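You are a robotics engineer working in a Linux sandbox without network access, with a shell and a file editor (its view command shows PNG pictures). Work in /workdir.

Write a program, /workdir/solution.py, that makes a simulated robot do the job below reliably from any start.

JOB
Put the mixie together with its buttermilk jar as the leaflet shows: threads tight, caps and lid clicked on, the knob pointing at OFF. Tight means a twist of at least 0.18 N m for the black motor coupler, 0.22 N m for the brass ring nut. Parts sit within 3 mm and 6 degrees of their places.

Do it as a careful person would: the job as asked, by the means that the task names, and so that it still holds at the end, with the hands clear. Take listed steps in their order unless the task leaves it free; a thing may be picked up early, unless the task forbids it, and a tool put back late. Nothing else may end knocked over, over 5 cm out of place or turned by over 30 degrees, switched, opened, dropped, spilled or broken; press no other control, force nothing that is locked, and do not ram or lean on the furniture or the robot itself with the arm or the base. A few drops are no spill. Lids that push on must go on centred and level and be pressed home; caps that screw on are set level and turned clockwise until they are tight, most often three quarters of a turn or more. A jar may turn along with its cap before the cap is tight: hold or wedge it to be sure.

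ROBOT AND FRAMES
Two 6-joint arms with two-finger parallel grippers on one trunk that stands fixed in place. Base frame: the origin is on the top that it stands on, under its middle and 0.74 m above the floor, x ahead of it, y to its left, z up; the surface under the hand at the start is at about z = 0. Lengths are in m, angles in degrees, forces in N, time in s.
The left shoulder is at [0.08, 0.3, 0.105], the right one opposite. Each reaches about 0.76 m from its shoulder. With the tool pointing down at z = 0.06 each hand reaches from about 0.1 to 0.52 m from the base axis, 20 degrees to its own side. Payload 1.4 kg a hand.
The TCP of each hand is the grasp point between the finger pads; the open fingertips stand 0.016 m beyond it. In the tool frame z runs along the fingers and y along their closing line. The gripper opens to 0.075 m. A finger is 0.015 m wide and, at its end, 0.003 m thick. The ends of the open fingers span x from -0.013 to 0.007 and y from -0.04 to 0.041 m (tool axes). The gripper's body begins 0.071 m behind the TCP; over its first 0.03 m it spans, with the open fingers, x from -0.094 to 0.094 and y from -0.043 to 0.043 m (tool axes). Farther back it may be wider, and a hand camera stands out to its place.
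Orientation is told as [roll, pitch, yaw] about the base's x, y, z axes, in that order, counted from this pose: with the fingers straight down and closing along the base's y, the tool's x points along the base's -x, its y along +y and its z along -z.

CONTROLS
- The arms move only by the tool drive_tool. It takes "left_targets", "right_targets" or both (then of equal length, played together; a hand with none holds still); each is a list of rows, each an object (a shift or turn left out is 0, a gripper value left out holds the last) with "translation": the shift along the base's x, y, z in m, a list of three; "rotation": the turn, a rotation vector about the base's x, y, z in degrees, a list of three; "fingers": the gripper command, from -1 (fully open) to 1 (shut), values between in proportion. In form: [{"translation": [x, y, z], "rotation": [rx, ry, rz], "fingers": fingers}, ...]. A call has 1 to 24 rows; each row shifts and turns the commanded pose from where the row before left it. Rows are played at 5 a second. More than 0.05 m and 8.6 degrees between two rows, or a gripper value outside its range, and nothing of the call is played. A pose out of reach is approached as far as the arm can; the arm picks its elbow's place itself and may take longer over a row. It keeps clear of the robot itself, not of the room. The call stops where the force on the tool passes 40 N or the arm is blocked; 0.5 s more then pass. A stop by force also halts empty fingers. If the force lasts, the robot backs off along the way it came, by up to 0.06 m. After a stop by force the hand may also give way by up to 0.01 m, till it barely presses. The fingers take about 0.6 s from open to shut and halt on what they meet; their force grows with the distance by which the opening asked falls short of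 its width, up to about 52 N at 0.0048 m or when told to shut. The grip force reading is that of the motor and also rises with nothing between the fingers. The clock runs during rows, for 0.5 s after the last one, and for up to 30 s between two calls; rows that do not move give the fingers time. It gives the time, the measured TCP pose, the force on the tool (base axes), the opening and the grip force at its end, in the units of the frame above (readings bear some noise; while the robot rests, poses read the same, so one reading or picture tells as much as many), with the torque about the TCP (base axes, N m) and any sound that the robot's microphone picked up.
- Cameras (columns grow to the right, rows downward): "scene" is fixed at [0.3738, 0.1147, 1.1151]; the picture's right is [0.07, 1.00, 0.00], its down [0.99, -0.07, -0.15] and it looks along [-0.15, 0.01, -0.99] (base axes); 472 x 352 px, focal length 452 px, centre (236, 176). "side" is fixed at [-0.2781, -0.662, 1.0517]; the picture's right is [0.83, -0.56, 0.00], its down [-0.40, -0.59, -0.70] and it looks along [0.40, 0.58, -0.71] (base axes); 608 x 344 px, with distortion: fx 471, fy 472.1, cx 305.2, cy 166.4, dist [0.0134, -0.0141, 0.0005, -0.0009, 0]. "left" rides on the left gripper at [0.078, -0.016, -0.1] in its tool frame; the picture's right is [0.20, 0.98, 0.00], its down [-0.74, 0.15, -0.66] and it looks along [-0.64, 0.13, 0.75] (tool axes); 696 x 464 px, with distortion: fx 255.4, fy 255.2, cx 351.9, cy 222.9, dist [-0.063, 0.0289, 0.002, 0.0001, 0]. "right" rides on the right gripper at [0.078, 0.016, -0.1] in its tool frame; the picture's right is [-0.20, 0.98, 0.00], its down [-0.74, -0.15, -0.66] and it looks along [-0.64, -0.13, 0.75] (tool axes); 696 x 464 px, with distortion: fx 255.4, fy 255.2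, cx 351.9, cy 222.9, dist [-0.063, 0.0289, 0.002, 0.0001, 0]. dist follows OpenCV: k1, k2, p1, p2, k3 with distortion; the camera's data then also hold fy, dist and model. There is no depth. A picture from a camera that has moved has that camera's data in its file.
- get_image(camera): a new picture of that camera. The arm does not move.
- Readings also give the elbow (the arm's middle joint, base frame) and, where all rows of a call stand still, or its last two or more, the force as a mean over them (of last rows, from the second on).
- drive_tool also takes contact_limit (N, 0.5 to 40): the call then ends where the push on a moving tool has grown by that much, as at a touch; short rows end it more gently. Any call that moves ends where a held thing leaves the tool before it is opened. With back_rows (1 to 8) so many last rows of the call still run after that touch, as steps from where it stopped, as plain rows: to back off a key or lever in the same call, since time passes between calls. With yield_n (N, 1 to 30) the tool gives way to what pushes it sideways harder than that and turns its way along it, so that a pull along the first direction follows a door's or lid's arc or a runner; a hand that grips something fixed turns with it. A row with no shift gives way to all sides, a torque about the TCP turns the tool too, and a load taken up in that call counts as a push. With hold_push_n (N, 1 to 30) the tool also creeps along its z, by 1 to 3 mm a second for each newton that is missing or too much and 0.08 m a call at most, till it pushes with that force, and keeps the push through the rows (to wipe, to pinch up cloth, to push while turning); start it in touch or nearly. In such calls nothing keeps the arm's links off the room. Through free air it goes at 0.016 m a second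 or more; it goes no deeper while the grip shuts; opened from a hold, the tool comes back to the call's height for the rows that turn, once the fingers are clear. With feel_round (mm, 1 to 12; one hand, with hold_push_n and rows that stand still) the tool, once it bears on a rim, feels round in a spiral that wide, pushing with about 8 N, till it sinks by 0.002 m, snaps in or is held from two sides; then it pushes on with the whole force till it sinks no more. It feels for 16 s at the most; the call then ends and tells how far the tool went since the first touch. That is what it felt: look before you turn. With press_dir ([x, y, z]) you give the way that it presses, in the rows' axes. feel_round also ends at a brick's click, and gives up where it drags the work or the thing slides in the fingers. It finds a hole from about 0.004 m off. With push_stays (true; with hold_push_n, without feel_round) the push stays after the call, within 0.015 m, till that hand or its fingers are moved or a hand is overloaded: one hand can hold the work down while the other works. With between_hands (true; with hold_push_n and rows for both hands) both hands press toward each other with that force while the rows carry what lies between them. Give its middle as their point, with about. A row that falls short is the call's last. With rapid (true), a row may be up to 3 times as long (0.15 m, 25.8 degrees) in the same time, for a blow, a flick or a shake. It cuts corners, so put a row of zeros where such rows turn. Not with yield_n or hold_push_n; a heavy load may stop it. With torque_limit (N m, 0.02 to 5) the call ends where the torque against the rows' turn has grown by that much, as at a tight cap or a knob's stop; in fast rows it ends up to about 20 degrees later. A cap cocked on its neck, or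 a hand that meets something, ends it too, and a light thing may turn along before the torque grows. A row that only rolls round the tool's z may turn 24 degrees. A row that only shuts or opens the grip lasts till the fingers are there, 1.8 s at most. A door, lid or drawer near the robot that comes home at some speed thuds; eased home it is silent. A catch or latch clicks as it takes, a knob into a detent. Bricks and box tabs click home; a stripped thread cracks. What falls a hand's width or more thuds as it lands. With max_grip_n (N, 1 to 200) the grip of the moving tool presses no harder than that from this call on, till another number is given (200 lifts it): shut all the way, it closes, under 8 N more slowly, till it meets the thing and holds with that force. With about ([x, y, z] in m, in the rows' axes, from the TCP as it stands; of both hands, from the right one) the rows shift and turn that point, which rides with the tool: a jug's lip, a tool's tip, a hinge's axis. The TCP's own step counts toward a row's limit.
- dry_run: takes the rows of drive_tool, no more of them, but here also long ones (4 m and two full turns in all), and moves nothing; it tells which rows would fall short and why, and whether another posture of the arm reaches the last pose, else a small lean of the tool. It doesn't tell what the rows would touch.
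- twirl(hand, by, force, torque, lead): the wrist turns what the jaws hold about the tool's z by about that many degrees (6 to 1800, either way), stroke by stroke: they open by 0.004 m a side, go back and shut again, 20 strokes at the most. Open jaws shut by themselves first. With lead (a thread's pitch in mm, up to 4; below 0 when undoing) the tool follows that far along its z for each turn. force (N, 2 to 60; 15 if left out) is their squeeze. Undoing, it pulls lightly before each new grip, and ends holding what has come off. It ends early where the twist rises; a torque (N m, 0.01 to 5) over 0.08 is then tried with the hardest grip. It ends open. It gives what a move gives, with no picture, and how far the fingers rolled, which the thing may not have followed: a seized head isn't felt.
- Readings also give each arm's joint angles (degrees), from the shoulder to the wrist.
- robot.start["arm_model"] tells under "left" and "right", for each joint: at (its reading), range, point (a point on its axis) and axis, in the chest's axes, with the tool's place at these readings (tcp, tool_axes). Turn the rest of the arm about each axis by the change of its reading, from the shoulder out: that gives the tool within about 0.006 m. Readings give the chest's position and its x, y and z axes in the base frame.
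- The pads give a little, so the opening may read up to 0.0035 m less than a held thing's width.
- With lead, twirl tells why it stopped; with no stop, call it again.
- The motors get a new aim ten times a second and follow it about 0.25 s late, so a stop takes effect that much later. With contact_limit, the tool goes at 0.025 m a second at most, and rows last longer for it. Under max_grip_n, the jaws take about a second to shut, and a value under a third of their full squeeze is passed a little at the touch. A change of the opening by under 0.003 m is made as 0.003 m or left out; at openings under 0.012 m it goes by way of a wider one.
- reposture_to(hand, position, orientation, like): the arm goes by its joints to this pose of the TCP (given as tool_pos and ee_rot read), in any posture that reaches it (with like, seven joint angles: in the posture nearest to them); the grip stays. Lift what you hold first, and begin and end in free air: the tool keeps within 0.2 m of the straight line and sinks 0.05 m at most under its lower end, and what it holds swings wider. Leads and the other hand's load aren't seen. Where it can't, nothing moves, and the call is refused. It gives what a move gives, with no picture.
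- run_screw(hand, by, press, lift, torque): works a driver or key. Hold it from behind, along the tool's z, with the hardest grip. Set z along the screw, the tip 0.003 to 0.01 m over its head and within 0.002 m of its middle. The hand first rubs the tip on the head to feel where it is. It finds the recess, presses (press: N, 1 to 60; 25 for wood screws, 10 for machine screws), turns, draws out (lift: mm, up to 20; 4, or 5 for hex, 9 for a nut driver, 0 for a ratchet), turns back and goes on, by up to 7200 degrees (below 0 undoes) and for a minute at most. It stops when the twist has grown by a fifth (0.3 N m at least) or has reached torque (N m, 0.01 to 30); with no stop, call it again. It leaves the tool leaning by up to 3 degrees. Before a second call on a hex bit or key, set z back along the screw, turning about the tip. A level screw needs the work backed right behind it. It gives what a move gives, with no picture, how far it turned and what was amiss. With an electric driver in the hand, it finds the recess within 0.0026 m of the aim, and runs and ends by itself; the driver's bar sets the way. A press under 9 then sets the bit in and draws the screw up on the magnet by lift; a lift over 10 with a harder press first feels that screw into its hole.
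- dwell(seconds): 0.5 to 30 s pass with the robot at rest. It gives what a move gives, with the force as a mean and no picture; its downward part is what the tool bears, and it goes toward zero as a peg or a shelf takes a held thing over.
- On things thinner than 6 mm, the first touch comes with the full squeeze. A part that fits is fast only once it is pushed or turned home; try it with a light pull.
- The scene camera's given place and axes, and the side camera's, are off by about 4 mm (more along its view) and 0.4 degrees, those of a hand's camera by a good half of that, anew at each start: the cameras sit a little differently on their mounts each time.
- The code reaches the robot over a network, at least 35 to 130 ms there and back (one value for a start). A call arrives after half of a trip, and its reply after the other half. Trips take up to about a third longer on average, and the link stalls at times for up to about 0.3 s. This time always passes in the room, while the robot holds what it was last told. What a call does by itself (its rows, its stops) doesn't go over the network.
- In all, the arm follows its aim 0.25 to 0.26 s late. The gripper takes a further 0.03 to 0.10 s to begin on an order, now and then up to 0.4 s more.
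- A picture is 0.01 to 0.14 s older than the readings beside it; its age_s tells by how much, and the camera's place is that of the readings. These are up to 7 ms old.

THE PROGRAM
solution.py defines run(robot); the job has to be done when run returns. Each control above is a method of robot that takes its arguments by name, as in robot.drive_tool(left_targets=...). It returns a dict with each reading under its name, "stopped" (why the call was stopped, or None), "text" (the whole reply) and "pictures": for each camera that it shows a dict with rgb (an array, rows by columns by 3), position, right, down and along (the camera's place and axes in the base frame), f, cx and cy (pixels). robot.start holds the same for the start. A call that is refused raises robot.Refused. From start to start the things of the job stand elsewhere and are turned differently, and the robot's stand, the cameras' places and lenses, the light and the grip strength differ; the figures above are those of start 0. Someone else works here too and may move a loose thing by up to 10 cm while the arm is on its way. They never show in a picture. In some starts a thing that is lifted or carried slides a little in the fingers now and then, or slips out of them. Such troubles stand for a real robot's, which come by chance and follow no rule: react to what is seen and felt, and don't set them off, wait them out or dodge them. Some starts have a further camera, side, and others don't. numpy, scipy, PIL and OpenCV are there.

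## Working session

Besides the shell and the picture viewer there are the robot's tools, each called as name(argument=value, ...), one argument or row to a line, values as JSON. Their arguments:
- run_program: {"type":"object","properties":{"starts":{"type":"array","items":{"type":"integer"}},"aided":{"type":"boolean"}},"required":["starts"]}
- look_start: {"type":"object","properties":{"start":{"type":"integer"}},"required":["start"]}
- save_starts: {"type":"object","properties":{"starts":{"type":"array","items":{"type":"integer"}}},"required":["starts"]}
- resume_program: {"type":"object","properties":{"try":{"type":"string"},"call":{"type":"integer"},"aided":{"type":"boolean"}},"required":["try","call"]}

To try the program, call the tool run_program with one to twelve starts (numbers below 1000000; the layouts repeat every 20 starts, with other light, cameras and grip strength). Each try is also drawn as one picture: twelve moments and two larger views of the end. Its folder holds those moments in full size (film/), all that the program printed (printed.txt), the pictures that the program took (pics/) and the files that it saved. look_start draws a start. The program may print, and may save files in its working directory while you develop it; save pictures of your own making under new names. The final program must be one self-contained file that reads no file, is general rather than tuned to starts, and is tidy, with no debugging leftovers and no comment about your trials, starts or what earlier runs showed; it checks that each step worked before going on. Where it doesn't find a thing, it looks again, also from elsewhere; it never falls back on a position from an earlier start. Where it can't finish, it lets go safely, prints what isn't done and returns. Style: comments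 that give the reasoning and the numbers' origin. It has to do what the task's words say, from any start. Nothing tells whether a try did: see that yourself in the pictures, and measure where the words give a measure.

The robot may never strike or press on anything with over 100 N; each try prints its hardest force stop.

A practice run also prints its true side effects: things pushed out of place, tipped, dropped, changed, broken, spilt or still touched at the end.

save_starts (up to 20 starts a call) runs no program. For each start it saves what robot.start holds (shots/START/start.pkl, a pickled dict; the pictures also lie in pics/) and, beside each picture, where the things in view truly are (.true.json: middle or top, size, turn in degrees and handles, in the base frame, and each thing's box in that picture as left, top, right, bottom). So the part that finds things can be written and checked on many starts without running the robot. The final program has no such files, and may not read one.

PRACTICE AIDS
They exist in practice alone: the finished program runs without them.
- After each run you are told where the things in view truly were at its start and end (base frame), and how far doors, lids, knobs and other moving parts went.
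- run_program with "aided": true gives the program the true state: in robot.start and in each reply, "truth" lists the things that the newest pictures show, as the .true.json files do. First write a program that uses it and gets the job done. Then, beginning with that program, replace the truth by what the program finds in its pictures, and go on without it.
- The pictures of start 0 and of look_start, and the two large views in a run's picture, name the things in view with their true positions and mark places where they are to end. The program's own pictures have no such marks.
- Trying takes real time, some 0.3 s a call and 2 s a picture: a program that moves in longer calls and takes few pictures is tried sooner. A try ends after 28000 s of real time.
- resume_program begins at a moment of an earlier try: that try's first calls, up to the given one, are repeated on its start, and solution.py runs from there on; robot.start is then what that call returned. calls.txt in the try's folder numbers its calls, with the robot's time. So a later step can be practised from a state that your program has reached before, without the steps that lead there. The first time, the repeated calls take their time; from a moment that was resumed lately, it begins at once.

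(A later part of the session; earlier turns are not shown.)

```bash
cd /workdir && cat src/p6_handling.py
```

```text
# ---------------------------------------------------------------- the leaflet

class Step:
    """One picture of the leaflet. Lengths are given in mm, as measured on the parts.

    fit: 'loose' drops into place, 'thread' is screwed, 'tight' is pushed on, 'snap' also clicks.
    base, seat: the part that this one is centred on, and its place in that part's frame.
    entry: how far over its seat it first meets its guide; rest: where it stops if merely set down;
    clear: from where up it is free of everything.
    width, depth: the size between the pads, and how far over the part's bottom the fingers end.
    squeeze: grip force in N. leans: the range of tool leans that leaves the hand room.
    repeat: the turn after which the part looks the same again (0: any).
    """

    def __init__(self, fit, base, seat, entry, rest, clear, width, depth, squeeze, leans=(8, 36), repeat=0):
        self.fit, self.base, self.squeeze, self.leans, self.repeat = fit, base, squeeze, leans, repeat
        self.seat = (np.array(seat) if np.ndim(seat) else seat * Z) * MM
        self.entry, self.rest, self.clear, self.width, self.depth = np.array([entry, rest, clear, width, depth]) * MM
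        self.push = {'loose': 12, 'thread': 4}.get(fit, 30)  # N at the most; push fits take up to about 25


STEPS = {
    'shield': Step('loose', 'motor', 100, 17, 0, 17, 37.8, 1.5, 20),
    'coupler': Step('thread', 'motor', 108, 9, 4, 9, 32, 6, 25),
    'spindle': Step('loose', 'motor', 119, 8, 0, 8, 8, 24, 30),
    'foot': Step('loose', 'motor', 100, 54, 0, 94, 28.4, 47, 50, repeat=120),
    'seal': Step('tight', 'foot', 44, 21, 19, 51, 51.8, 0, 40),
    'jar': Step('loose', 'foot', 48, 16, 0, 46, 3, 48, 50, repeat=360),
    'nut': Step('thread', 'foot', 52, 13, 6, 65, 43.6, 4, 25, (16, 20)),
    'spacer': Step('loose', 'spindle', 46, 30, 0, 52, 20, 1.5, 20, (18, 30)),
    'whipper': Step('loose', 'spindle', 54, 22, 0, 44, 17.6, 5, 25, (18, 32)),
    'cap': Step('snap', 'spindle', 66, 10, 2, 32, 22, 3, 45, (20, 40)),
    'lid': Step('snap', 'jar', 62, 6, 2, 6, 36, 17, 50, (20, 40)),
    'stopper': Step('snap', 'lid', 19.5, 8, 2, 8, 31.8, 9.5, 45, (20, 40)),
    'knob': Step('snap', 'motor', (KNOB_X, 0, PANEL_Z), 10, 2.5, 10, 36, 4, 45, repeat=360),
}
JAR_SLOPE = 9.5  # degrees by which the jar's wall widens upward
TRAY_LEAN = 38  # beyond this lean the hand's camera would come down on a tray's rim
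SLIP = spread([2.5, 0.2, 2.5], [0.5, 5, 0.5])  # between the pads a part can slide and swivel
NUDGE = spread([1.5, 1.5, 3], 2.5)  # a part that is let go may sink and settle


def tool_yaw(pose):
    return heading(pose.R[:, 1]) - 90


def grips(name, yaw, lean):
    """Tool poses in the part's frame. The jar is too wide for the fingers and is taken by its wall."""
    # A leaning fingertip dips by its 6 mm half width.
    grip = hand_at(Z * (STEPS[name].depth + (1 + 6 * np.sin(np.radians(lean))) * MM), yaw, lean)
    if name != 'jar':
        return [grip]
    ahead, aside = turn(Z, yaw)[:, :2].T
    return [grip.turned(turn(ahead, -s * JAR_SLOPE), grip(TIP)).shifted(s * 55.5 * MM * aside) for s in (1, -1)]


# ---------------------------------------------------------------- finding, taking and setting down

class Handling(Bench):
    def __init__(self, robot):
        super().__init__(robot)
        self.homes = {}

    def outlooks(self, everywhere):
        """Postures from which the hands' cameras overlook the table, 30 mm over the highest loose thing."""
        views = [(0.38, 0.42, 0), (0.23, 0.44, 0), (0.25, 0.27, -45), (0.37, 0.16, 0), (0.24, 0.1, 0)]
        if everywhere:
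            views += [(0.2, 0.15, -100), (0.22, 0.46, 100), (0.42, 0.3, -70), (0.42, 0.3, 70), (0.3, 0.3, 0)]
        for arm in self.arms:
            for x, y, yaw in views:
                yield arm, arm.lean_to(hand_at(np.array([x, arm.sign * y, 0.15]), arm.sign * yaw, 0))

    def look_from(self, arm, q, names):
        self.make_way(arm, arm.model(q)[0])
        self.travel(arm, q, None if arm.held else FULL_GAP)
        self.pictures, self.agreement = [self.snap(arm)], {}
        found = self.scan(self.pictures[0], names)
        self.refit(names[0])
        return found

    def survey(self):
        for arm in self.arms:
            self.hoist(arm, arm.pose(), [0.15 - arm.tip()[2]])
        for arm, q in self.outlooks(False):
            self.look_from(arm, q, list(SHAPES))
        for name in SHAPES:
            if name not in self.parts:
                self.find(name)
        self.homes = {name: self.parts[name].pose().p for name in STEPS}

    def find(self, name):
        """Seek a part that is not where it was: in the last pictures, then from elsewhere."""
        dbg('FIND', name)
        last = self.parts[name].pose().p if name in self.parts else np.zeros(3)
        views = [(arm, arm.q) for arm in self.arms if apart(arm.tip(), last) < 0.2]
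        views += sorted(self.outlooks(True), key=lambda v: apart(v[0].nominal(v[1]).p, last) + bool(v[0].held))
        for arm, q in views:
            if self.clearance(arm, q, self.posts(), []) > ROOM / 2 and self.look_from(arm, q, [name]):
                return
        raise Missing(name, 'is nowhere to be seen')

    def watch(self, arms, name, doubt=None):
        """Look, follow up the things that were moved, and give up the present move if it depends on one."""
        self.look(arms, name, doubt)
        needed = [name, 'motor']
        strays = {n: self.parts[n].pose().p for n in self.loose()
                  if self.agreement.get(n, 1) < (0.55 if n in needed else 0.3) * USUAL[n]}
        unseen = list(strays)
        for picture in self.pictures:
            found = self.scan(picture, unseen, 0.14)
            unseen = [n for n in unseen if n not in found]
        if len(unseen) < len(strays):
            self.refit(name)
        for n in needed:
            if n in strays and apart(strays[n], self.parts[n].pose().p) > 5 * MM:
                raise Failed(f'the {n} was moved')
        for n in needed[:1 + (apart(arms[0].tip(), self.parts['motor'].pose().p) < 0.03)]:
            if self.agreement.get(n, 1) < 0.3 * USUAL[n]:
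                raise Missing(n)

    def plan(self, arm, name, pose, goals, leans, cramped, push=0):
        """Cost and pose of the easiest grip on the part at `pose` that also reaches `goals(grip)`.

        Where the first goal is `cramped`, the hand's room is checked there as well.
        """
        mounted = pose.p[2] > 0.09
        posts = self.posts(self.parts if mounted else [name])
        gap = STEPS[name].width + 12 * MM
        best, found = np.inf, None
        for lean in range(leans[0], min(leans[1], 90 if mounted else TRAY_LEAN) + 1, 2):
            for off in sorted(range(-105, 106, 15), key=abs):
                for grip in grips(name, arm.bearing(pose.p) + off - heading(pose.R[:, 0]), lean):
                    ends = goals(grip)
                    cost = lean / 4 + (off / 60) ** 2 + (wrap(tool_yaw(ends[0]) - arm.bearing(ends[0].p)) / 30) ** 2
                    qs = []
                    for target in ends + [(pose @ grip).shifted((0.012 if mounted else 0.03) * Z), pose @ grip]:
                        qs.append(arm.reach(target) if cost < best else None)
                        if qs[-1] is None or arm.beyond(qs[-1]) > -np.radians(2):
                            break
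                    else:
                        free = self.clearance(arm, np.array(qs[-2:] + qs[:cramped]), posts, [], table=False, gap=gap)
                        cost += np.maximum(15 - free / MM, 0).sum() / 3 + 0.4 * max(push - arm.strength(qs[0]), 0)
                        if free.min() > 2 * MM and cost < best:
                            best, found = cost, grip
        return best, found

    def opening(self, name):
        """The gap that frees a part. Round the nut, the jar leaves the fingers next to no room."""
        mounted = self.parts[name].pose().p[2] > 0.035
        return STEPS[name].width + (16 if not mounted else 5 if name == 'nut' else 10) * MM

    def take(self, arm, name, grip):
        step, part, gap = STEPS[name], self.parts[name], self.opening(name)
        dbg('grip', name, arm.side, round(tool_yaw(part.pose() @ grip)), round(angle_between(grip.R[:, 2], -Z)))
        top = size_of(name)[1] - step.depth
        hover = self.headroom(arm, part.pose() @ grip, top + 0.03, gap=gap)
        self.make_way(arm, part.pose() @ grip)
        self.travel(arm, arm.lean_to((part.pose() @ grip).shifted(hover * Z)), gap)
        self.watch([arm], name, NUDGE)
        self.hoist(arm, part.pose() @ grip, ladder(hover, top + 7 * MM, 20 * MM))
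        self.watch([arm], name)
        self.settle(arm, (part.pose() @ grip).shifted(4 * MM * Z), 3 * MM)
        self.watch([arm], name)
        self.settle(arm, part.pose() @ grip, 0.8 * MM)
        self.drive(arm, [], gap=0, still=5, max_grip_n=step.squeeze)
        if not max(step.width - 7 * MM, 0.7 * MM) < arm.gap < step.width + 3 * MM:
            self.drive(arm, [], gap=gap, still=4)
            raise Failed(f'the fingers do not close on the {name}')
        arm.held, arm.held_gap = part, arm.gap
        part.attach(arm)
        # The pads centre the part and stand it square between them.
        part.loosen(spread([0.4, 2, 0.3], [2, 0.7, 2]))
        if name != 'jar':
            up = part.local.R[:, 2]
            square = Pose(swing(up, up * [1, 0, 1]) @ part.local.R, part.local.p * [1, 0, 1])
            part.expect(square, spread([99, 0.3, 99], [0.5, 99, 5]))

    def lift(self, arm):
        self.rise(arm, 0.035)
        self.watch([arm], arm.held.name, SLIP)

    def release(self, arm, name, onto):
        part, arm.held = self.parts[name], None
        part.attach(onto)
        part.loosen(spread([0.7, 0.7, 1], 1.5))
        self.slide(arm, [arm.pose()], gap=self.opening(name), still=4)
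        self.rise(arm, size_of(name)[1] - STEPS[name].depth + 0.02)

    def free_spots(self, name):
        """Places on the trays that other parts have left; those of the rings have pegs."""
        radius = size_of(name)[0]
        posts = np.vstack([self.posts([name])] + [(*self.homes[n][:2], 0.015, 0) for n in ('seal', 'spacer')])
        for home in self.homes.values():
            middle = np.mean([p for p in self.homes.values() if apart(p, home) < 0.25], 0)
            # A part's place is at least 35 mm from its tray's rim; a wider part is set farther in.
            spot = home + unit((middle - home) * [1, 1, 0]) * 1.5 * max(radius - 0.03, 0)
            if (np.hypot(*(posts[:, :2] - spot[:2]).T) - posts[:, 2]).min() > radius + 0.012:
                yield spot

    def standing(self, arm, name, spot, grip, off=0):
        """The tool pose that stands a part on `spot`; one with a marked side is turned as it will be needed."""
        spin = heading(self.parts['motor'].pose().R[:, 0])
        if STEPS[name].repeat != 360:
            spin = arm.bearing(spot) - tool_yaw(grip)
        return Pose(turn(Z, spin + off), spot) @ grip

    def set_down(self, arm, spots):
        """Stand the held part on the first of these places where the hand has room."""
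        part = arm.held
        for spot, off in itertools.product(spots, (0, 25, -25, 50, -50)):
            q = arm.reach(self.standing(arm, part.name, spot, part.local.inv(), off))
            if q is not None and self.clearance(arm, q, self.posts(), [], table=False, gap=arm.gap + 0.012) > 0:
                break
        else:
            raise Failed(f'there is no room to set the {part.name} down')
        self.make_way(arm, arm.model(q)[0])
        self.travel(arm, arm.lean_to(arm.model(q)[0].shifted(0.035 * Z)))
        self.look([arm], part.name, SLIP)
        # The last 5 mm only load the soft joints, by about 3 N.
        self.hoist(arm, self.standing(arm, part.name, spot, part.local.inv(), off), ladder(0.03, -0.005, 6 * MM))
        self.release(arm, part.name, None)
        self.watch([arm], part.name, NUDGE)
```

```bash
cd /workdir && cat src/p5_bench.py
```

```text
# ---------------------------------------------------------------- moving and looking

ROOM = 25 * MM  # kept free round a travelling arm; it trails and sags by up to 10 mm
# Height and its leeway: the motor stands on the table, two parts sit on pegs, the others on a tray's floor.
LEVELS = dict.fromkeys(SHAPES, (4 * MM, 3 * MM))
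LEVELS.update(motor=(0, 0.3 * MM), seal=(9 * MM, 5 * MM), spacer=(9 * MM, 5 * MM))
# How well the outline of a part that is in its place agrees with a picture.
USUAL = dict.fromkeys(SHAPES, 0.8)
USUAL.update(jar=0.55, foot=0.62, motor=0.7, spindle=0.72, whipper=0.72, cap=0.72, lid=0.72)


class Missing(Failed):
    def __init__(self, name, why='is not where it was'):
        super().__init__(f'the {name} {why}')
        self.name = name


class Bench:
    """The robot and the things round it: safe moves, and looks that keep the belief right."""

    def __init__(self, robot):
        self.robot = robot
        self.belief = Belief()
        self.left, self.right = self.arms = [Arm(self.belief, robot.start, side) for side in ('left', 'right')]
        self.parts, self.pictures, self.agreement, self.clicked = {}, [], {}, False

    def other(self, arm):
        return self.right if arm is self.left else self.left

    # ---- looking

    def snap(self, arm):
        return Picture(self.robot.get_image(camera=arm.side)['pictures'][arm.side], arm.camera, arm.fingers)

    def solids(self):
        return list(self.parts.values()) + [body for arm in self.arms for body in [arm.hand] + arm.fingers]

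    def look(self, arms, name, doubt=None):
        """Take pictures and correct the belief by the parts nearby.

        With `doubt`, the named part may have jumped by that much; that is believed only where it
        explains the pictures clearly better.
        """
        self.pictures = [self.snap(arm) for arm in arms]
        before = self.belief.snapshot()
        best = self.refit(name).get(name, 1) + 0.07, self.agreement, self.belief.snapshot()
        for scale in () if doubt is None else (1, 2.5):
            if scale == 1 or best[0] < 0.8 * USUAL[name]:
                self.belief.restore(before)
                self.parts[name].loosen(scale * doubt)
                if self.refit(name).get(name, 0) > best[0]:
                    best = self.agreement[name], self.agreement, self.belief.snapshot()
                    dbg('JUMP', name, scale)
        self.agreement = best[1]
        self.belief.restore(best[2])

    def refit(self, first):
        near = [part for name, part in sorted(self.parts.items(), key=lambda item: item[0] != first)
                if min(np.linalg.norm(part.pose().p - p.camera.pose().p) for p in self.pictures) < 0.38]
        self.agreement = self.belief.fit(self.pictures, near, self.solids())
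        return self.agreement

    def loose(self):
        return [name for name, part in self.parts.items() if part.parent is None]

    def scan(self, picture, names, within=np.inf):
        """Seek these parts by their looks alone, no farther than `within` from their last places."""
        camera = picture.camera
        solids = [solid for solid in self.solids() if solid.name not in names]
        found = []
        for name in names:
            level, leeway = LEVELS[name]
            for agreement, pose in sightings(picture, name, level, solids):
                J = camera.jacobian(pose.p)[2]
                off = (pose.p[2] - level) ** 2 / (leeway ** 2 + J @ self.belief.P @ J + (4 * MM) ** 2)
                if name not in self.parts or apart(pose.p, self.parts[name].pose().p) < within:
                    found.append((agreement / USUAL[name] - 0.03 * off, name, pose, camera.pose().inv() @ pose))
        taken = {n: self.parts[n].pose() for n in self.loose() if n not in names and self.agreement.get(n, 1) > 0.4}
        for quality, name, pose, relative in sorted(found, key=lambda f: -f[0]):
            if quality < 0.72 or name in taken or any(
                    apart(pose.p, other.p) < 0.8 * (size_of(name)[0] + size_of(n)[0]) for n, other in taken.items()):
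                continue
            dbg('sight', name, round(quality, 2), pose.p * 1e3, round(heading(pose.R[:, 0])))
            taken[name] = pose
            if not self.recognise(name, camera, camera.pose() @ relative):
                self.adopt(name, camera, relative)
        return [name for name in names if name in taken]

    def recognise(self, name, camera, pose):
        """Take in a sighting if the arm's errors explain it; they don't if the part has been moved."""
        part = self.parts.get(name)
        if part is None or part.parent is not None:
            return False
        H = (part.jacobian(pose.p) - camera.jacobian(pose.p))[:3]
        sight = pose.p - camera.pose().p
        noise = (2 * MM) ** 2 * np.eye(3) + 0.04 ** 2 * np.outer(sight, sight)
        miss = pose.p - part.pose().p
        if miss @ np.linalg.solve(H @ self.belief.P @ H.T + noise, miss) > 20:
            return False
        self.belief.update(H, miss, noise)
        return True

    def adopt(self, name, camera, relative):
        """Start afresh with a part that stands upright where this camera sees it."""
        dbg('adopt', name)
        if name not in self.parts:
            self.parts[name] = Body(self.belief, name, SHAPES[name], None, Pose(), spread(0, 0))
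        part, sight = self.parts[name], np.r_[relative.p, 0, 0, 0]
        part.reset(camera, relative, spread(1.5, 5))
        self.belief.P[part.index, part.index] += 0.05 ** 2 * np.outer(sight, sight)
        part.attach(None)
        level, leeway = LEVELS[name]
        upright = Pose(swing(part.local.R[:, 2], Z) @ part.local.R, [*part.local.p[:2], level])
        part.expect(upright, spread([999, 999, leeway / MM], [0.3, 0.3, 999]))

    # ---- free room

    def posts(self, ignore=()):
        """Upright cylinders (x, y, radius, top) that cover all that stands on the table."""
        posts = [(0, 0, 0.06, 2.0)] + [(*arm.points[0][:2], 0.055, 0.14) for arm in self.arms]  # trunk, shoulders
        for name, part in self.parts.items():
            if name in ignore or part.parent in self.arms:
                continue
            pose = part.pose()
            radius, height = size_of(name) / MM
            own = {'motor': [(0, 0, 82, 40), (0, 0, 78, 65), (0, 0, 74, 100), (0, 0, 56, 117), (KNOB_X, 0, 48, 35)]
                   + [(x, y, 49, 100) for x in (-28, 28) for y in (-28, 28)],
                   'jar': [(0, 0, 60, 68), (0, -72, 12, 56), (0, -92, 12, 56)],
                   'foot': [(0, 0, 52, 47), (0, 0, 15, 65)], 'spindle': [(0, 0, 16, 15), (0, 0, 5, 76)],
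                   'lid': [(0, 0, 62, 13), (0, 0, 17, 27)]}.get(name, [(0, 0, radius, height)])
            for x, y, r, top in np.array(own) * MM:
                p = pose([x, y, top])
                posts.append((p[0], p[1], r, p[2]))
        return np.array(posts)

    def clearance(self, arm, q, posts, others=None, table=True, **shape):
        """Free room round the arm for a batch of joint readings; `others` lists postures of the other arm."""
        c, r = arm.balls(q, **shape)
        side = np.hypot(c[..., :1] - posts[:, 0], c[..., 1:2] - posts[:, 1]) - posts[:, 2]
        over = c[..., 2:] - posts[:, 3]
        free = (np.hypot(np.maximum(side, 0), np.maximum(over, 0)) + np.minimum(np.maximum(side, over), 0)).min(-1)
        # The leaflet leans on the wall beyond the trays.
        free = np.minimum(free, 0.87 * (0.555 - c[..., 0]) + 0.49 * np.minimum(c[..., 2], 0.25))
        if table:
            free = np.minimum(free, c[..., 2])
        for posture in [self.other(arm).q] if others is None else others:
            oc, orad = self.other(arm).balls(posture)
            between = np.sqrt(np.maximum((c * c).sum(-1)[..., None] + (oc * oc).sum(-1) - 2 * c @ oc.T, 0)) - orad
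            free = np.minimum(free, between.min(-1))
        return (free - r).min(-1)

    def minimise(self, cost, start, sd, count, rounds):
        """Random search that narrows down round its best tries."""
        best = np.array([start])
        for k in range(rounds):
            tries = best[self.belief.random.integers(len(best), size=count)]
            if k < 2:
                tries = tries + self.belief.random.normal(size=tries.shape) * sd / (1 + k)
            else:
                a, b = (best[self.belief.random.integers(len(best), size=count)] for _ in range(2))
                tries = tries + 0.6 * (a - b) + self.belief.random.normal(size=tries.shape) * sd * 0.7 ** (k + 2)
            tries = np.concatenate([best, tries])
            best = tries[np.argsort(cost(tries))[:count // 8]]
        return best[0]

    def route(self, arm, goal):
        """Joint readings along a way to `goal` that keeps clear of everything."""
        posts = self.posts()
        ends = np.array([arm.q, goal])
        f = np.linspace(0, 1, 25)[:, None]
        blend = np.hstack([(1 - f) ** 3, 3 * f * (1 - f) ** 2, 3 * f * f * (1 - f), f ** 3])
        at_ends = self.clearance(arm, ends, posts) - 2 * MM
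        tips = [arm.nominal(q).p for q in ends]

        def paths(vias):
            q = blend[:, [0, 3]] @ ends + blend[:, 1:3] @ vias
            return np.clip(q, np.minimum(arm.limits[:, 0], arm.q), np.maximum(arm.limits[:, 1], arm.q))

        def lack(q):
            R, t = arm.links(q)[-1]
            tcp = R @ arm.tool0.p + t
            wanted = np.minimum(*(c + 0.3 * np.linalg.norm(tcp - p, axis=-1) for c, p in zip(at_ends, tips)))
            return np.maximum(np.minimum(wanted, ROOM) - self.clearance(arm, q, posts), 0)

        def cost(vias):
            q = paths(vias)
            return np.linalg.norm(np.diff(q, axis=1), axis=-1).sum(1) + 60 * lack(q).sum(1)

        vias = np.linspace(*ends, 4)[1:3]
        for width in (1, 1.6, 2.5):
            if lack(paths(vias)).max() > (0 if width == 1 else 4 * MM):
                vias = self.minimise(cost, vias, width * np.radians([10, 20, 20, 25, 8, 8]), 48, 7)
        if lack(paths(vias)).max() > 15 * MM:
            raise Failed(f'no clear way for the {arm.side} arm')
        return paths(vias)

    # ---- moving

    def play(self, arm, rows, **options):
        reply = self.robot.drive_tool(**{arm.side + '_targets': rows}, **options)
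        for each in self.arms:
            each.take(reply)
        self.clicked |= any(sound in reply['text'].partition('heard:')[2] for sound in ('snap', 'click'))
        return reply

    def drive(self, arm, readings, gap=None, still=2, step=30 * MM, **options):
        """Command the tool through these poses, given as they would be read.

        Two still rows at the end let the soft joints settle to about 1 mm.
        """
        rows = []
        for pose in readings:
            d = pose.minus(arm.command)
            n = int(max(np.linalg.norm(d[:3]) / step, np.linalg.norm(d[3:]) / np.radians(8.4))) + 1
            rows += [{'translation': (d[:3] / n).tolist(), 'rotation': np.degrees(d[3:] / n).tolist()}] * n
            arm.command = pose
        rows += [{'translation': [0, 0, 0]}] * still
        if gap is not None:
            rows[0] = dict(rows[0], fingers=float(np.clip(1 - 2 * gap / FULL_GAP, -1, 1)))
        for first in range(0, len(rows), 24):
            reply = self.play(arm, rows[first:first + 24], **options)
            if reply['stopped']:
                arm.command = arm.read
            if arm.held and arm.gap < max(0.4 * arm.held_gap, arm.held_gap - 8 * MM):
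                self.lose(arm)
            if reply['stopped']:
                if 'torque_limit' not in options:
                    raise Failed(f'the {arm.side} arm was stopped: {reply["stopped"]}')
                break
        return reply

    def lose(self, arm):
        part, arm.held = arm.held, None
        part.reset(None, Pose(None, part.pose().p * [1, 1, 0]), spread(0, 0))
        raise Missing(part.name, 'slipped out of the fingers')

    def slide(self, arm, targets, **options):
        """Straight moves through true tool poses."""
        return self.drive(arm, [arm.aim(target) for target in targets], **options)

    def hoist(self, arm, pose, rises, **options):
        """Move straight up or down through these heights over `pose`."""
        return self.slide(arm, [arm.model(arm.lean_to(pose.shifted(r * Z)))[0] for r in rises], **options)

    def headroom(self, arm, pose, least, **shape):
        """How far over `pose` the hand and its load are clear of the things round them."""
        rises, free = least + np.arange(0, 0.1, 0.01), []
        for rise in rises:
            free.append(self.clearance(arm, arm.lean_to(pose.shifted(rise * Z)), self.posts(), [], **shape))
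            if free[-1] > 0.8 * ROOM:
                break
        return rises[np.argmax(np.array(free) > min(max(free) - 4 * MM, 0.8 * ROOM))]

    def rise(self, arm, least):
        self.hoist(arm, arm.pose(), ladder(0, self.headroom(arm, arm.pose(), least)))

    def park(self, arm):
        self.travel(arm, arm.lean_to(hand_at(np.array([0.25, arm.sign * 0.52, 0.2]), arm.sign * 50, 20)))

    def make_way(self, arm, target):
        """Park the other arm if it stands near the way to `target`."""
        ways = [np.linspace(arm.q, arm.lean_to(target.shifted(rise * Z)), 6)[2:] for rise in (0, 0.08)]
        if self.clearance(arm, np.vstack(ways), self.posts()[:1], table=False).min() < 1.4 * ROOM:
            self.park(self.other(arm))

    def travel(self, arm, q, gap=None):
        """Go to these joint readings, round whatever is in the way."""
        arm.trim = np.zeros(6)
        for _ in range(3):
            poses = [arm.read]
            way = [arm.nominal(k) for k in self.route(arm, q)]
            for pose, following in zip(way[1:], way[2:]):
                d = following.minus(poses[-1])
                if np.linalg.norm(d[:3]) > 30 * MM or np.linalg.norm(d[3:]) > np.radians(8.4):
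                    poses.append(pose)
            self.drive(arm, poses[1:] + way[-1:], gap)
            miss = arm.read.minus(arm.command)
            if np.linalg.norm(miss[:3]) < 12 * MM and np.linalg.norm(miss[3:]) < np.radians(4):
                if not arm.held:  # where the command stands can't be read; on average it is where the tool rests
                    arm.command = arm.command.nudged(0.2 * miss)
                return
            arm.command = arm.read
        raise Failed(f'the {arm.side} arm does not get to where it is sent')

    def settle(self, arm, target, within, point=TIP):
        """In free air, work a point of the tool onto its place.

        Each try comes down from above, so that the joints' friction acts as it will on the way further down.
        """
        for _ in range(5):
            self.slide(arm, [target.shifted(rise * MM * Z) for rise in (8, 5, 2.5, 0)], step=15 * MM)
            shift = target(point) - arm.pose()(point)
            twist = target.minus(arm.pose())[3:]
            dbg('settle', shift * 1e3, np.degrees(twist))
            if np.linalg.norm(shift + arm.trim[:3]) > 14 * MM:
                raise Failed(f'something is in the {arm.side} hand\'s way')
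            good = np.linalg.norm(shift * [1, 1, 0.6]) < within and np.linalg.norm(twist) < np.radians(1)
            arm.trim += (0.3 if good else 0.85) * np.r_[shift - np.cross(twist, target.R @ point), twist]
            if good:
                break

    def viewpoint(self, arm, target, eye, others=None):
        """Joint readings that put the camera near `eye` with `target` in view beside the fingers."""
        posts = self.posts()
        camera = arm.tool0 @ arm.mount

        def cost(q):
            R, t = arm.links(q)[-1]
            p = R @ camera.p + t
            seen = unit(np.einsum('ki,kij->kj', target - p, R @ camera.R))
            across, down = np.arctan2(seen[:, :2], seen[:, 2:]).T
            lack = np.maximum(ROOM + 8 * MM - self.clearance(arm, q, posts, others), 0)
            return (((p - eye) ** 2).sum(1) / 0.025 ** 2 + (across / 0.4) ** 4 + ((down + 0.46) / 0.06) ** 2
                    + lack / MM + 300 * np.maximum(arm.beyond(q) + 0.03, 0) + 0.3 * ((q - arm.q) ** 2).sum(1))

        return self.minimise(cost, arm.q, np.radians([30, 30, 30, 40, 30, 60]), 320, 22)
```

```bash
cd /workdir && cat src/p4_arm.py && cat dev/harness.py dev/e7.py dev/lgs dev/build.sh
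```

```text
# ---------------------------------------------------------------- the arms

DOWN = np.diag([-1.0, 1.0, -1.0])  # the tool's axes at roll, pitch and yaw zero
FULL_GAP = 75 * MM
# Fitted to calibration pictures: how far each joint gives per N m of weight, and half its play.
SAG = np.radians([0, 0.06, 0.08, 0.22, 0.35, 0.35])
PLAY = np.radians([0.12, 0.04, 0.04, 0, 0.04, 0])
STIFFNESS = np.array([80, 80, 80, 10, 10, 10.0])  # N m for each radian that a joint lags its command
WRIST = 3  # the joint that pitches the hand; its range ends where the tool would stand upright high up


class Failed(Exception):
    """A step did not work."""


def hand_at(tip, yaw, lean):
    """Tool pose with the fingertips at `tip`, pointing `lean` degrees off the vertical toward `yaw`.

    The closing line stays level, so the pads lie flat on an upright part at any lean.
    """
    R = turn(Z, yaw) @ turn(Y, -lean) @ DOWN
    return Pose(R, tip - R @ TIP)


class Arm:
    """Kinematics and error model of one arm. `pose()` is where the tool truly is."""

    def __init__(self, belief, start, side):
        self.belief, self.side, self.sign = belief, side, 1 if side == 'left' else -1
        model = start['arm_model'][side]
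        chest = Pose(np.array(start['chest axes']).T, start['chest position'])
        self.used = [i for i, axis in enumerate(model['axis']) if any(axis)]
        self.axes = unit(np.array(model['axis'])[self.used]) @ chest.R.T
        self.points = chest(np.array(model['point'])[self.used])
        self.q0 = np.radians(model['at'])[self.used]
        self.tool0 = chest @ Pose(rot(rotvec(np.array(model['tool_axes']).T)), model['tcp'])
        self.limits = np.radians(np.array(model['range'])[self.used] + [1.5, -1.5])
        self.limits[2, 0] = np.radians(24)  # rows fall short before the elbow is straight
        # Errors: joint zeros, sag, joint scale, a passing rest that fades as the arm moves, and
        # the seat of each joint on the link before it.
        self.passing = np.radians([0.07, 0.05, 0.05, 0.06, 0.08, 0.08])
        sd = np.r_[np.radians([0.5, 0.6, 0.6, 1.8, 1.5, 2.8]), np.radians([0.001, 0.02, 0.02, 0.1, 0.1, 0.1]),
                   [0.003] * 6, self.passing, spread([5, 2.5, 1.5], 0.25), np.tile(spread(0.8, 0.12), 5)]
        self.errors = np.zeros(len(sd))
        self.index = belief.add(self, sd)
        self.q, self.slack, self.cache = self.q0, np.zeros(6), None
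        self.gap, self.held, self.held_gap, self.trim = FULL_GAP, None, 0.0, np.zeros(6)
        self.command = self.read = self.tool_reading(start)
        self.mount = self.read.inv() @ Picture(start['pictures'][side]).given
        self.camera = Body(belief, 'camera', [], self, self.mount, spread(2.3, 0.15))
        self.hand = Body(belief, 'hand', hand_shapes(self.mount.p[1] / MM), self, Pose(), spread(0, 0))
        self.fingers = [Body(belief, 'finger', finger_shapes(s), self, Pose(), spread(0, 0)) for s in (1, -1)]
        self.take(start)

    def tool_reading(self, reply):
        R = Rotation.from_euler('xyz', reply[self.side + '_ee_rot'], degrees=True).as_matrix()
        return Pose(R @ DOWN, reply[self.side + '_tool_pos'])

    def take(self, reply):
        self.gap = reply[self.side + '_finger_gap']
        self.force = np.array(reply[self.side + '_wrist_force'])
        self.torque = np.array(reply[self.side + '_ft_torque'])
        for finger, s in zip(self.fingers, (1, -1)):
            finger.local = Pose(None, Y * s * self.gap / 2)
        self.arrive(self.tool_reading(reply), np.radians(reply[self.side + '_joint angles'])[self.used])

    def arrive(self, read, near):
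        q = self.solve(read, near, lambda q: (self.nominal(q), self.twists(q)))
        fade = np.exp(-np.abs(q - self.q).sum() / np.radians(25) - 0.03)
        self.slack, self.q, self.read, self.cache = self.slack_at(q), q, read, None
        i = np.arange(18, 24) + self.index.start
        self.errors[18:24] *= fade
        self.belief.P[i] *= fade
        self.belief.P[:, i] *= fade
        self.belief.P[i, i] += (1 - fade ** 2) * self.passing ** 2

    def slack_at(self, q):
        return np.clip(self.slack + 0.5 * (q - self.q), -PLAY, PLAY)

    def links(self, q):
        """Rigid motion (R, t) of each link away from its place in the arm model; q may be a batch."""
        R, t, out = np.broadcast_to(np.eye(3), q.shape[:-1] + (3, 3)), 0.0, []
        for j, (axis, point) in enumerate(zip(self.axes, self.points)):
            K, a = skew(axis), (q[..., j] - self.q0[j])[..., None, None]
            following = R @ (np.eye(3) + np.sin(a) * K + (1 - np.cos(a)) * (K @ K))
            R, t = following, t + (R - following) @ point
            out.append((R, t))
        return out

    def nominal(self, q):
        return Pose(*self.links(q)[-1]) @ self.tool0

    def joints(self, q):
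        links = self.links(q)
        return (np.array([R @ a for (R, _), a in zip(links, self.axes)]),
                np.array([R @ p + t for (R, t), p in zip(links, self.points)]),
                links[-1][0] @ self.tool0.p + links[-1][1], [np.eye(3)] + [R for R, _ in links[:-1]])

    def twists(self, q):
        axes, points, tcp, _ = self.joints(q)
        return np.c_[np.cross(axes, tcp - points), axes].T

    def model(self, q):
        """The true tool pose at these joint readings, and how it changes with the errors."""
        axes, p, tcp, seats = self.joints(q)
        twists = np.c_[np.cross(axes, tcp - p), axes].T
        # Rough masses (kg) beyond each joint; the sag figures were fitted with the same ones.
        mass = np.array([0, 1.5, 1.0, 0.45, 0.4, 0.78])
        middles = np.array([p[0], (p[1] + p[2]) / 2, (p[2] + p[3]) / 2, p[4], p[5], 0.65 * p[5] + 0.35 * tcp])
        torque = np.array([np.cross(mass[j:] @ (middles[j:] - p[j]), -9.81 * Z) @ axes[j] for j in range(6)])
        zero, sag, scale, passing = self.errors[:24].reshape(4, 6)
        seating = np.hstack([lever(R, point, tcp) for R, point in zip(seats, p)])
        bent = q + zero + (SAG + sag) * torque + scale * (q - self.q0) + passing - self.slack_at(q)
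        return (self.nominal(bent).nudged(seating @ self.errors[24:]),
                np.c_[twists, twists * torque, twists * (q - self.q0), twists, seating])

    def state(self):
        self.cache = self.cache or self.model(self.q)
        return self.cache

    def pose(self):
        return self.state()[0]

    def tip(self):
        return self.pose()(TIP)

    def jacobian(self, point):
        J = np.zeros((6, len(self.belief.P)))
        J[:, self.index] = lever(np.eye(3), self.pose().p, point) @ self.state()[1]
        return J

    def correct(self, d):
        self.errors, self.cache = self.errors + d, None

    @staticmethod
    def solve(target, q, model):
        for _ in range(40):
            pose, J = model(q)
            miss = target.minus(pose)
            if np.abs(miss).max() < 2e-5:
                break
            step = np.linalg.solve(J[:, :6].T @ J[:, :6] + 1e-6 * np.eye(6), J[:, :6].T @ miss)
            q = q + step / max(1.0, np.abs(step).max() / 0.4)
        return q

    def reach(self, target):
        """Joint readings that put the tool truly at `target`, or None."""
        q = np.radians([0, 15, 90, 60, 90, 0])
        q[0] = np.radians(self.bearing(target.p)) * self.axes[0, 2]
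        q = self.solve(target, q, lambda q: (self.nominal(q), self.twists(q)))
        if np.abs(target.minus(self.nominal(q))).max() > 1e-3 or self.beyond(q) > 0.1:
            return None
        q = self.solve(target, q, self.model)
        return q if self.beyond(q) <= 0 else None

    def lean_to(self, target):
        """Joint readings for `target`, leaning the tool outward about its tip as far as is needed."""
        axis = turn(Z, self.bearing(target.p))[:, 1]
        for extra in range(0, 45, 2):
            q = self.reach(target.turned(turn(axis, -extra), target(TIP)))
            if q is not None:
                return q
        raise Failed(f'a pose is out of the {self.side} arm\'s reach')

    def aim(self, target, force=(0, 0, 0), point=TIP):
        """The command that puts the tool truly at `target` while that point of it exerts this force."""
        q = self.solve(target.nudged(self.trim), self.q, self.model)
        if self.beyond(q) > np.radians(5):
            raise Failed(f'a pose is out of the {self.side} arm\'s reach')
        twists, limits = self.twists(q), (self.limits + np.radians([-1.2, 1.2])).T
        lag = (twists[:3] - skew(target.R @ point) @ twists[3:]).T / STIFFNESS[:, None]
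        wanted = np.clip(q, *limits) + lag @ force
        # What the wrist can't give at the end of its range is made up by slanting the force outward.
        level = lag[WRIST] * [1, 1, 0]
        wanted += lag @ level * (np.clip(wanted, *limits) - wanted)[WRIST] / (level @ level)
        return self.nominal(np.clip(wanted, *limits))

    def strength(self, q):
        """The hardest downward push (N) of the fingertips that slants by no more than 1 in 5."""
        way = self.twists(q)[:3, WRIST]
        spare = STIFFNESS[WRIST] * (self.limits[WRIST, 1] + np.radians(1.2) - q[WRIST])
        return spare / max(-way[2] - 0.2 * np.hypot(*way[:2]), 1e-3)

    def beyond(self, q):
        return np.maximum(self.limits[:, 0] - q, q - self.limits[:, 1]).max(-1)

    def bearing(self, point):
        return heading(point - self.points[0])

    def balls(self, q, gap=None, load=True):
        """Middles (for a batch of q) and radii of balls that cover the arm and what it holds."""
        half, eye_y = (self.gap if gap is None else gap) / 2 / MM, self.mount.p[1] / MM
        hand = [(-44, 0, -110, 36), (-44, 0, -155, 36), (88, eye_y, -110, 20), (45, eye_y / 2, -112, 14)]
        for s in (1, -1):
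            hand += [(-78, s * 28, -77, 22), (-10, s * 28, -77, 22)]
            hand += [(x, s * (half + y), z, r) for x, y, z, r in (
                (1, 0, 10, 6), (-5, 0, -2, 10), (-10, 2, -20, 15), (-4, 10, -52, 15), (-38, 8, -38, 15),
                (-75, 10, -64, 16))]
        hand = np.array(hand) * MM
        if self.held and load:
            radius, height = size_of(self.held.name)
            rim = np.vstack([ring_of(max(radius - 0.01, 0), z, 6) for z in (0.005, height - 0.005)]
                            + [offset.p for _, offset in self.held.shapes[2:]])
            hand = np.vstack([hand, np.c_[self.held.local(rim), np.full(len(rim), 0.011)]])
        links, p = self.links(q), self.points
        groups = [(1, [(p[1] + p[2]) / 2, p[2]], [0.045, 0.055]), (2, np.linspace(p[2], p[3], 5)[1:], [0.042] * 4),
                  (3, [p[4]], [0.042]), (4, [p[5]], [0.038]), (5, self.tool0(hand[:, :3]), hand[:, 3])]
        middles = [np.array(c) @ np.swapaxes(links[j][0], -1, -2) + links[j][1][..., None, :] for j, c, _ in groups]
        return np.concatenate(middles, -2), np.hstack([r for _, _, r in groups])


# ======== DEV HARNESS
import pickle, time, zlib, base64, os, traceback, sys, io
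np.set_printoptions(suppress=True, linewidth=200, precision=1)
FULL = {'mixie motor':'motor','grey drip shield':'shield','jar spindle':'spindle','black jar foot':'foot','red seal':'seal','steel mixie jar':'jar','orange spacer':'spacer','wavy whipper':'whipper','black motor coupler':'coupler','brass ring nut':'nut','blue spindle cap':'cap','white jar lid':'lid','red lid stopper':'stopper','speed knob':'knob'}
def true_pose(t):
    n=FULL[t['name']]; R=turn(Z,t['yaw']+90)
    off={'motor':[.03,0,0],'foot':[-.0027,0,0],'jar':[0,.0213,0]}.get(n,[0,0,0])
    return Pose(R,np.r_[t['centre'][:2],t['foot_top_z'][0]]+R@off)
STD=('mean force','time','tool_pos','ee_rot','wrist_force','ft_torque','finger_gap','grip_force','joint angles','elbow','chest','joints allow')
class Spy:
    def __init__(s,r): s.r=r; s.start=r.start; s.Refused=r.Refused; s.n=0; s.saved=-1; s.truth={}; s.note(r.start); s.f=open('calls.log','w'); s.t=0
    def note(s,o):
        for t in o.get('truth') or []:
            if t['name'] in FULL: s.truth[FULL[t['name']]]=t
    def __getattr__(s,name):
        def f(**kw):
            o=getattr(s.r,name)(**kw); s.n+=1; s.note(o)
            if name=='get_image': s.last=o['pictures'][kw['camera']]; s.f.write(f"{s.n} image {kw['camera']}\n"); return o
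            h=kw.get('hand') or ('right' if 'right_targets' in kw else 'left'); rows=kw.get(h+'_targets',[]); s.t=o.get('time',s.t)
            tr=sum((np.array(r.get('translation',[0,0,0])) for r in rows),np.zeros(3))*1e3; ro=sum((np.array(r.get('rotation',[0,0,0])) for r in rows),np.zeros(3))
            ex=' | '.join(l for l in o['text'].split('\n') if not any(k in l.split(':')[0] for k in STD))
            s.line=f"{s.n} t{o.get('time')} {name[:5]} {h[0]} n{len(rows)} {tr} {ro} { {k:v for k,v in kw.items() if 'targets' not in k} or ''} {[round(r['fingers'],2) for r in rows if 'fingers' in r] or ''} -> {np.array(o.get(h+'_tool_pos',0))*1e3} {o.get(h+'_ee_rot')} F{o.get(h+'_wrist_force')} T{o.get(h+'_ft_torque')} g{o.get(h+'_finger_gap',0)*1e3:.1f}/{o.get(h+'_grip_force')} {ex}"
            s.line=' '.join(s.line.split()).replace('[ ','[').replace(' ]',']').replace(', ',' ')
            s.f.write(s.line+'\n'); s.f.flush()
            return o
        return f
_print=print
def print(*a):
    t=' '.join(' '.join(str(x) for x in a).split(' ')); _print(t)
    if SPY: SPY.f.write('## '+t+'\n'); SPY.f.flush()
def dbg(*a):
    if SPY: SPY.f.write('#  '+' '.join(' '.join(str(x) for x in a).split())+'\n'); SPY.f.flush()
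    else: _print(*a)
SPY=None
class _P(pickle.Pickler):
    def persistent_id(s,o):
        if isinstance(o,type) and globals().get(o.__name__) is o and o.__module__==__name__: return o.__name__
        if isinstance(o,Spy): return 'SPY'
        if isinstance(o,Picture): return 'NONE'
NONE=None
class _U(pickle.Unpickler):
    def persistent_load(s,k): return globals()[k]
def dumps(o):
    f=io.BytesIO(); _P(f).dump(o); return zlib.compress(f.getvalue(),1)
def loads(b): return _U(io.BytesIO(zlib.decompress(b))).load()
def tilt(p): return np.degrees(p.R[:2,2])
def show(b,n):
    p=b.parts[n].pose(); s=f'{n} {p.p*1e3} tilt{tilt(p)} yaw {heading(p.R[:,0]):.1f}'
    if 'motor' in b.parts and n!='motor' and p.p[2]>.035: s+=f" rel {(b.parts['motor'].pose().inv()@p).p*1e3}"
    t=SPY.truth.get(n) if SPY else None
    if t: s+=f" TRUE {true_pose(t).p*1e3} top {t['foot_top_z'][1]*1e3:.0f} tilt {t['tilt']} yaw {wrap(t['yaw']+90)}"
    return s
_snap=Bench.snap
def snap(s,arm):
    p=_snap(s,arm); d=dict(SPY.last); d['rgb']=cv2.imencode('.png',d['rgb'])[1].tobytes(); p.raw=(arm.side,d); return p
Bench.snap=snap
_fit=Belief.fit
def fit(s,pictures,bodies,solids,*a,**k):
    if not SPY or s is not BENCH.belief: return _fit(s,pictures,bodies,solids,*a,**k)
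    new=SPY.saved!=SPY.n; SPY.saved=SPY.n; pre=new and dumps(BENCH); t=time.process_time()
    r=_fit(s,pictures,bodies,solids,*a,**k)
    with open('looks.pkl','ab') as f: new and pickle.dump(dict(n=SPY.n,pre=pre,pics=[p.raw for p in pictures],names=[b.name for b in bodies],truth=dict(SPY.truth)),f)
    dbg('look' if new else 'relook',SPY.n,f'{time.process_time()-t:.1f}s',' '.join(f'{n[:4]}:{v:.2f}' for n,v in r.items()),'|',show(BENCH,bodies[0].name) if bodies else '')
    return r
Belief.fit=fit
def checkpoint(b,tag):
    open(f'state_{SPY.n}.bin','wb').write(dumps((b,SPY.truth,SPY.n))); dbg('CHECKPOINT',tag,SPY.n,'t',SPY.t,'real',round(time.time()-T0))
def begin(robot,cls):
    global SPY,BENCH,T0
    T0=time.time(); SPY=Spy(robot)
    if STATE:
        BENCH,tr,SPY.n=loads(base64.b64decode(STATE)); SPY.truth={**tr,**SPY.truth}; BENCH.__class__=cls; refresh(BENCH); BENCH.pictures=[]; BENCH.agreement={}
    else: BENCH=cls(SPY)
    return BENCH
def _add(b,n,pose,sd): b.parts[n]=Body(b.belief,n,SHAPES[n],None,pose,sd)
Bench.add=_add
_run=run
def run(robot):
    try: main(robot)
    except Exception as e: dbg(' < '.join(f'{f.name}:{f.lineno}' for f in traceback.extract_tb(e.__traceback__)[::-1])); print('EXC',repr(e))
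    print('real',round(time.time()-T0),'cpu',round(time.process_time()))
def refresh(b):
    for a in b.arms: a.sign=1 if a.side=='left' else -1
    b.clicked=getattr(b,'clicked',False)
    for n,p in b.parts.items(): p.shapes=[s if isinstance(s,tuple) else (s,Pose()) for s in SHAPES[n]]
def main(robot):
    b=begin(robot,Job)
    try:
        if not STATE:
            b.survey()
            for n in b.parts: dbg('SURVEY',show(b,n))
        for n in list(STEPS)[list(STEPS).index(getattr(b,'now','shield')):]:
            b.now=n; b.complete(n)
        print('DONE'); checkpoint(b,'end')
    except Failed as e: print('GAVE UP',e)
    b.retire()
#!/bin/bash
/workdir/dev/lg "$@" | sed -E 's/ [0-9.]*s / /; s/^#  //; s/\| [a-z]* \[[^]]*\] (.* rel)/| \1/; s/\. / /g; s/\.\]/]/g; s/\[ /[/g; s/ \{\}//'
#!/bin/bash
# usage: build.sh exp.py [state.bin]
cd /workdir; LC_ALL=C; cat src/p*.py dev/harness.py > dev/sol.py
(cat dev/sol.py $1; if [ -n "$2" ]; then echo "STATE='$(base64 -w0 $2)'"; else echo "STATE=None"; fi) > solution.py
python3 -c "import solution"
```

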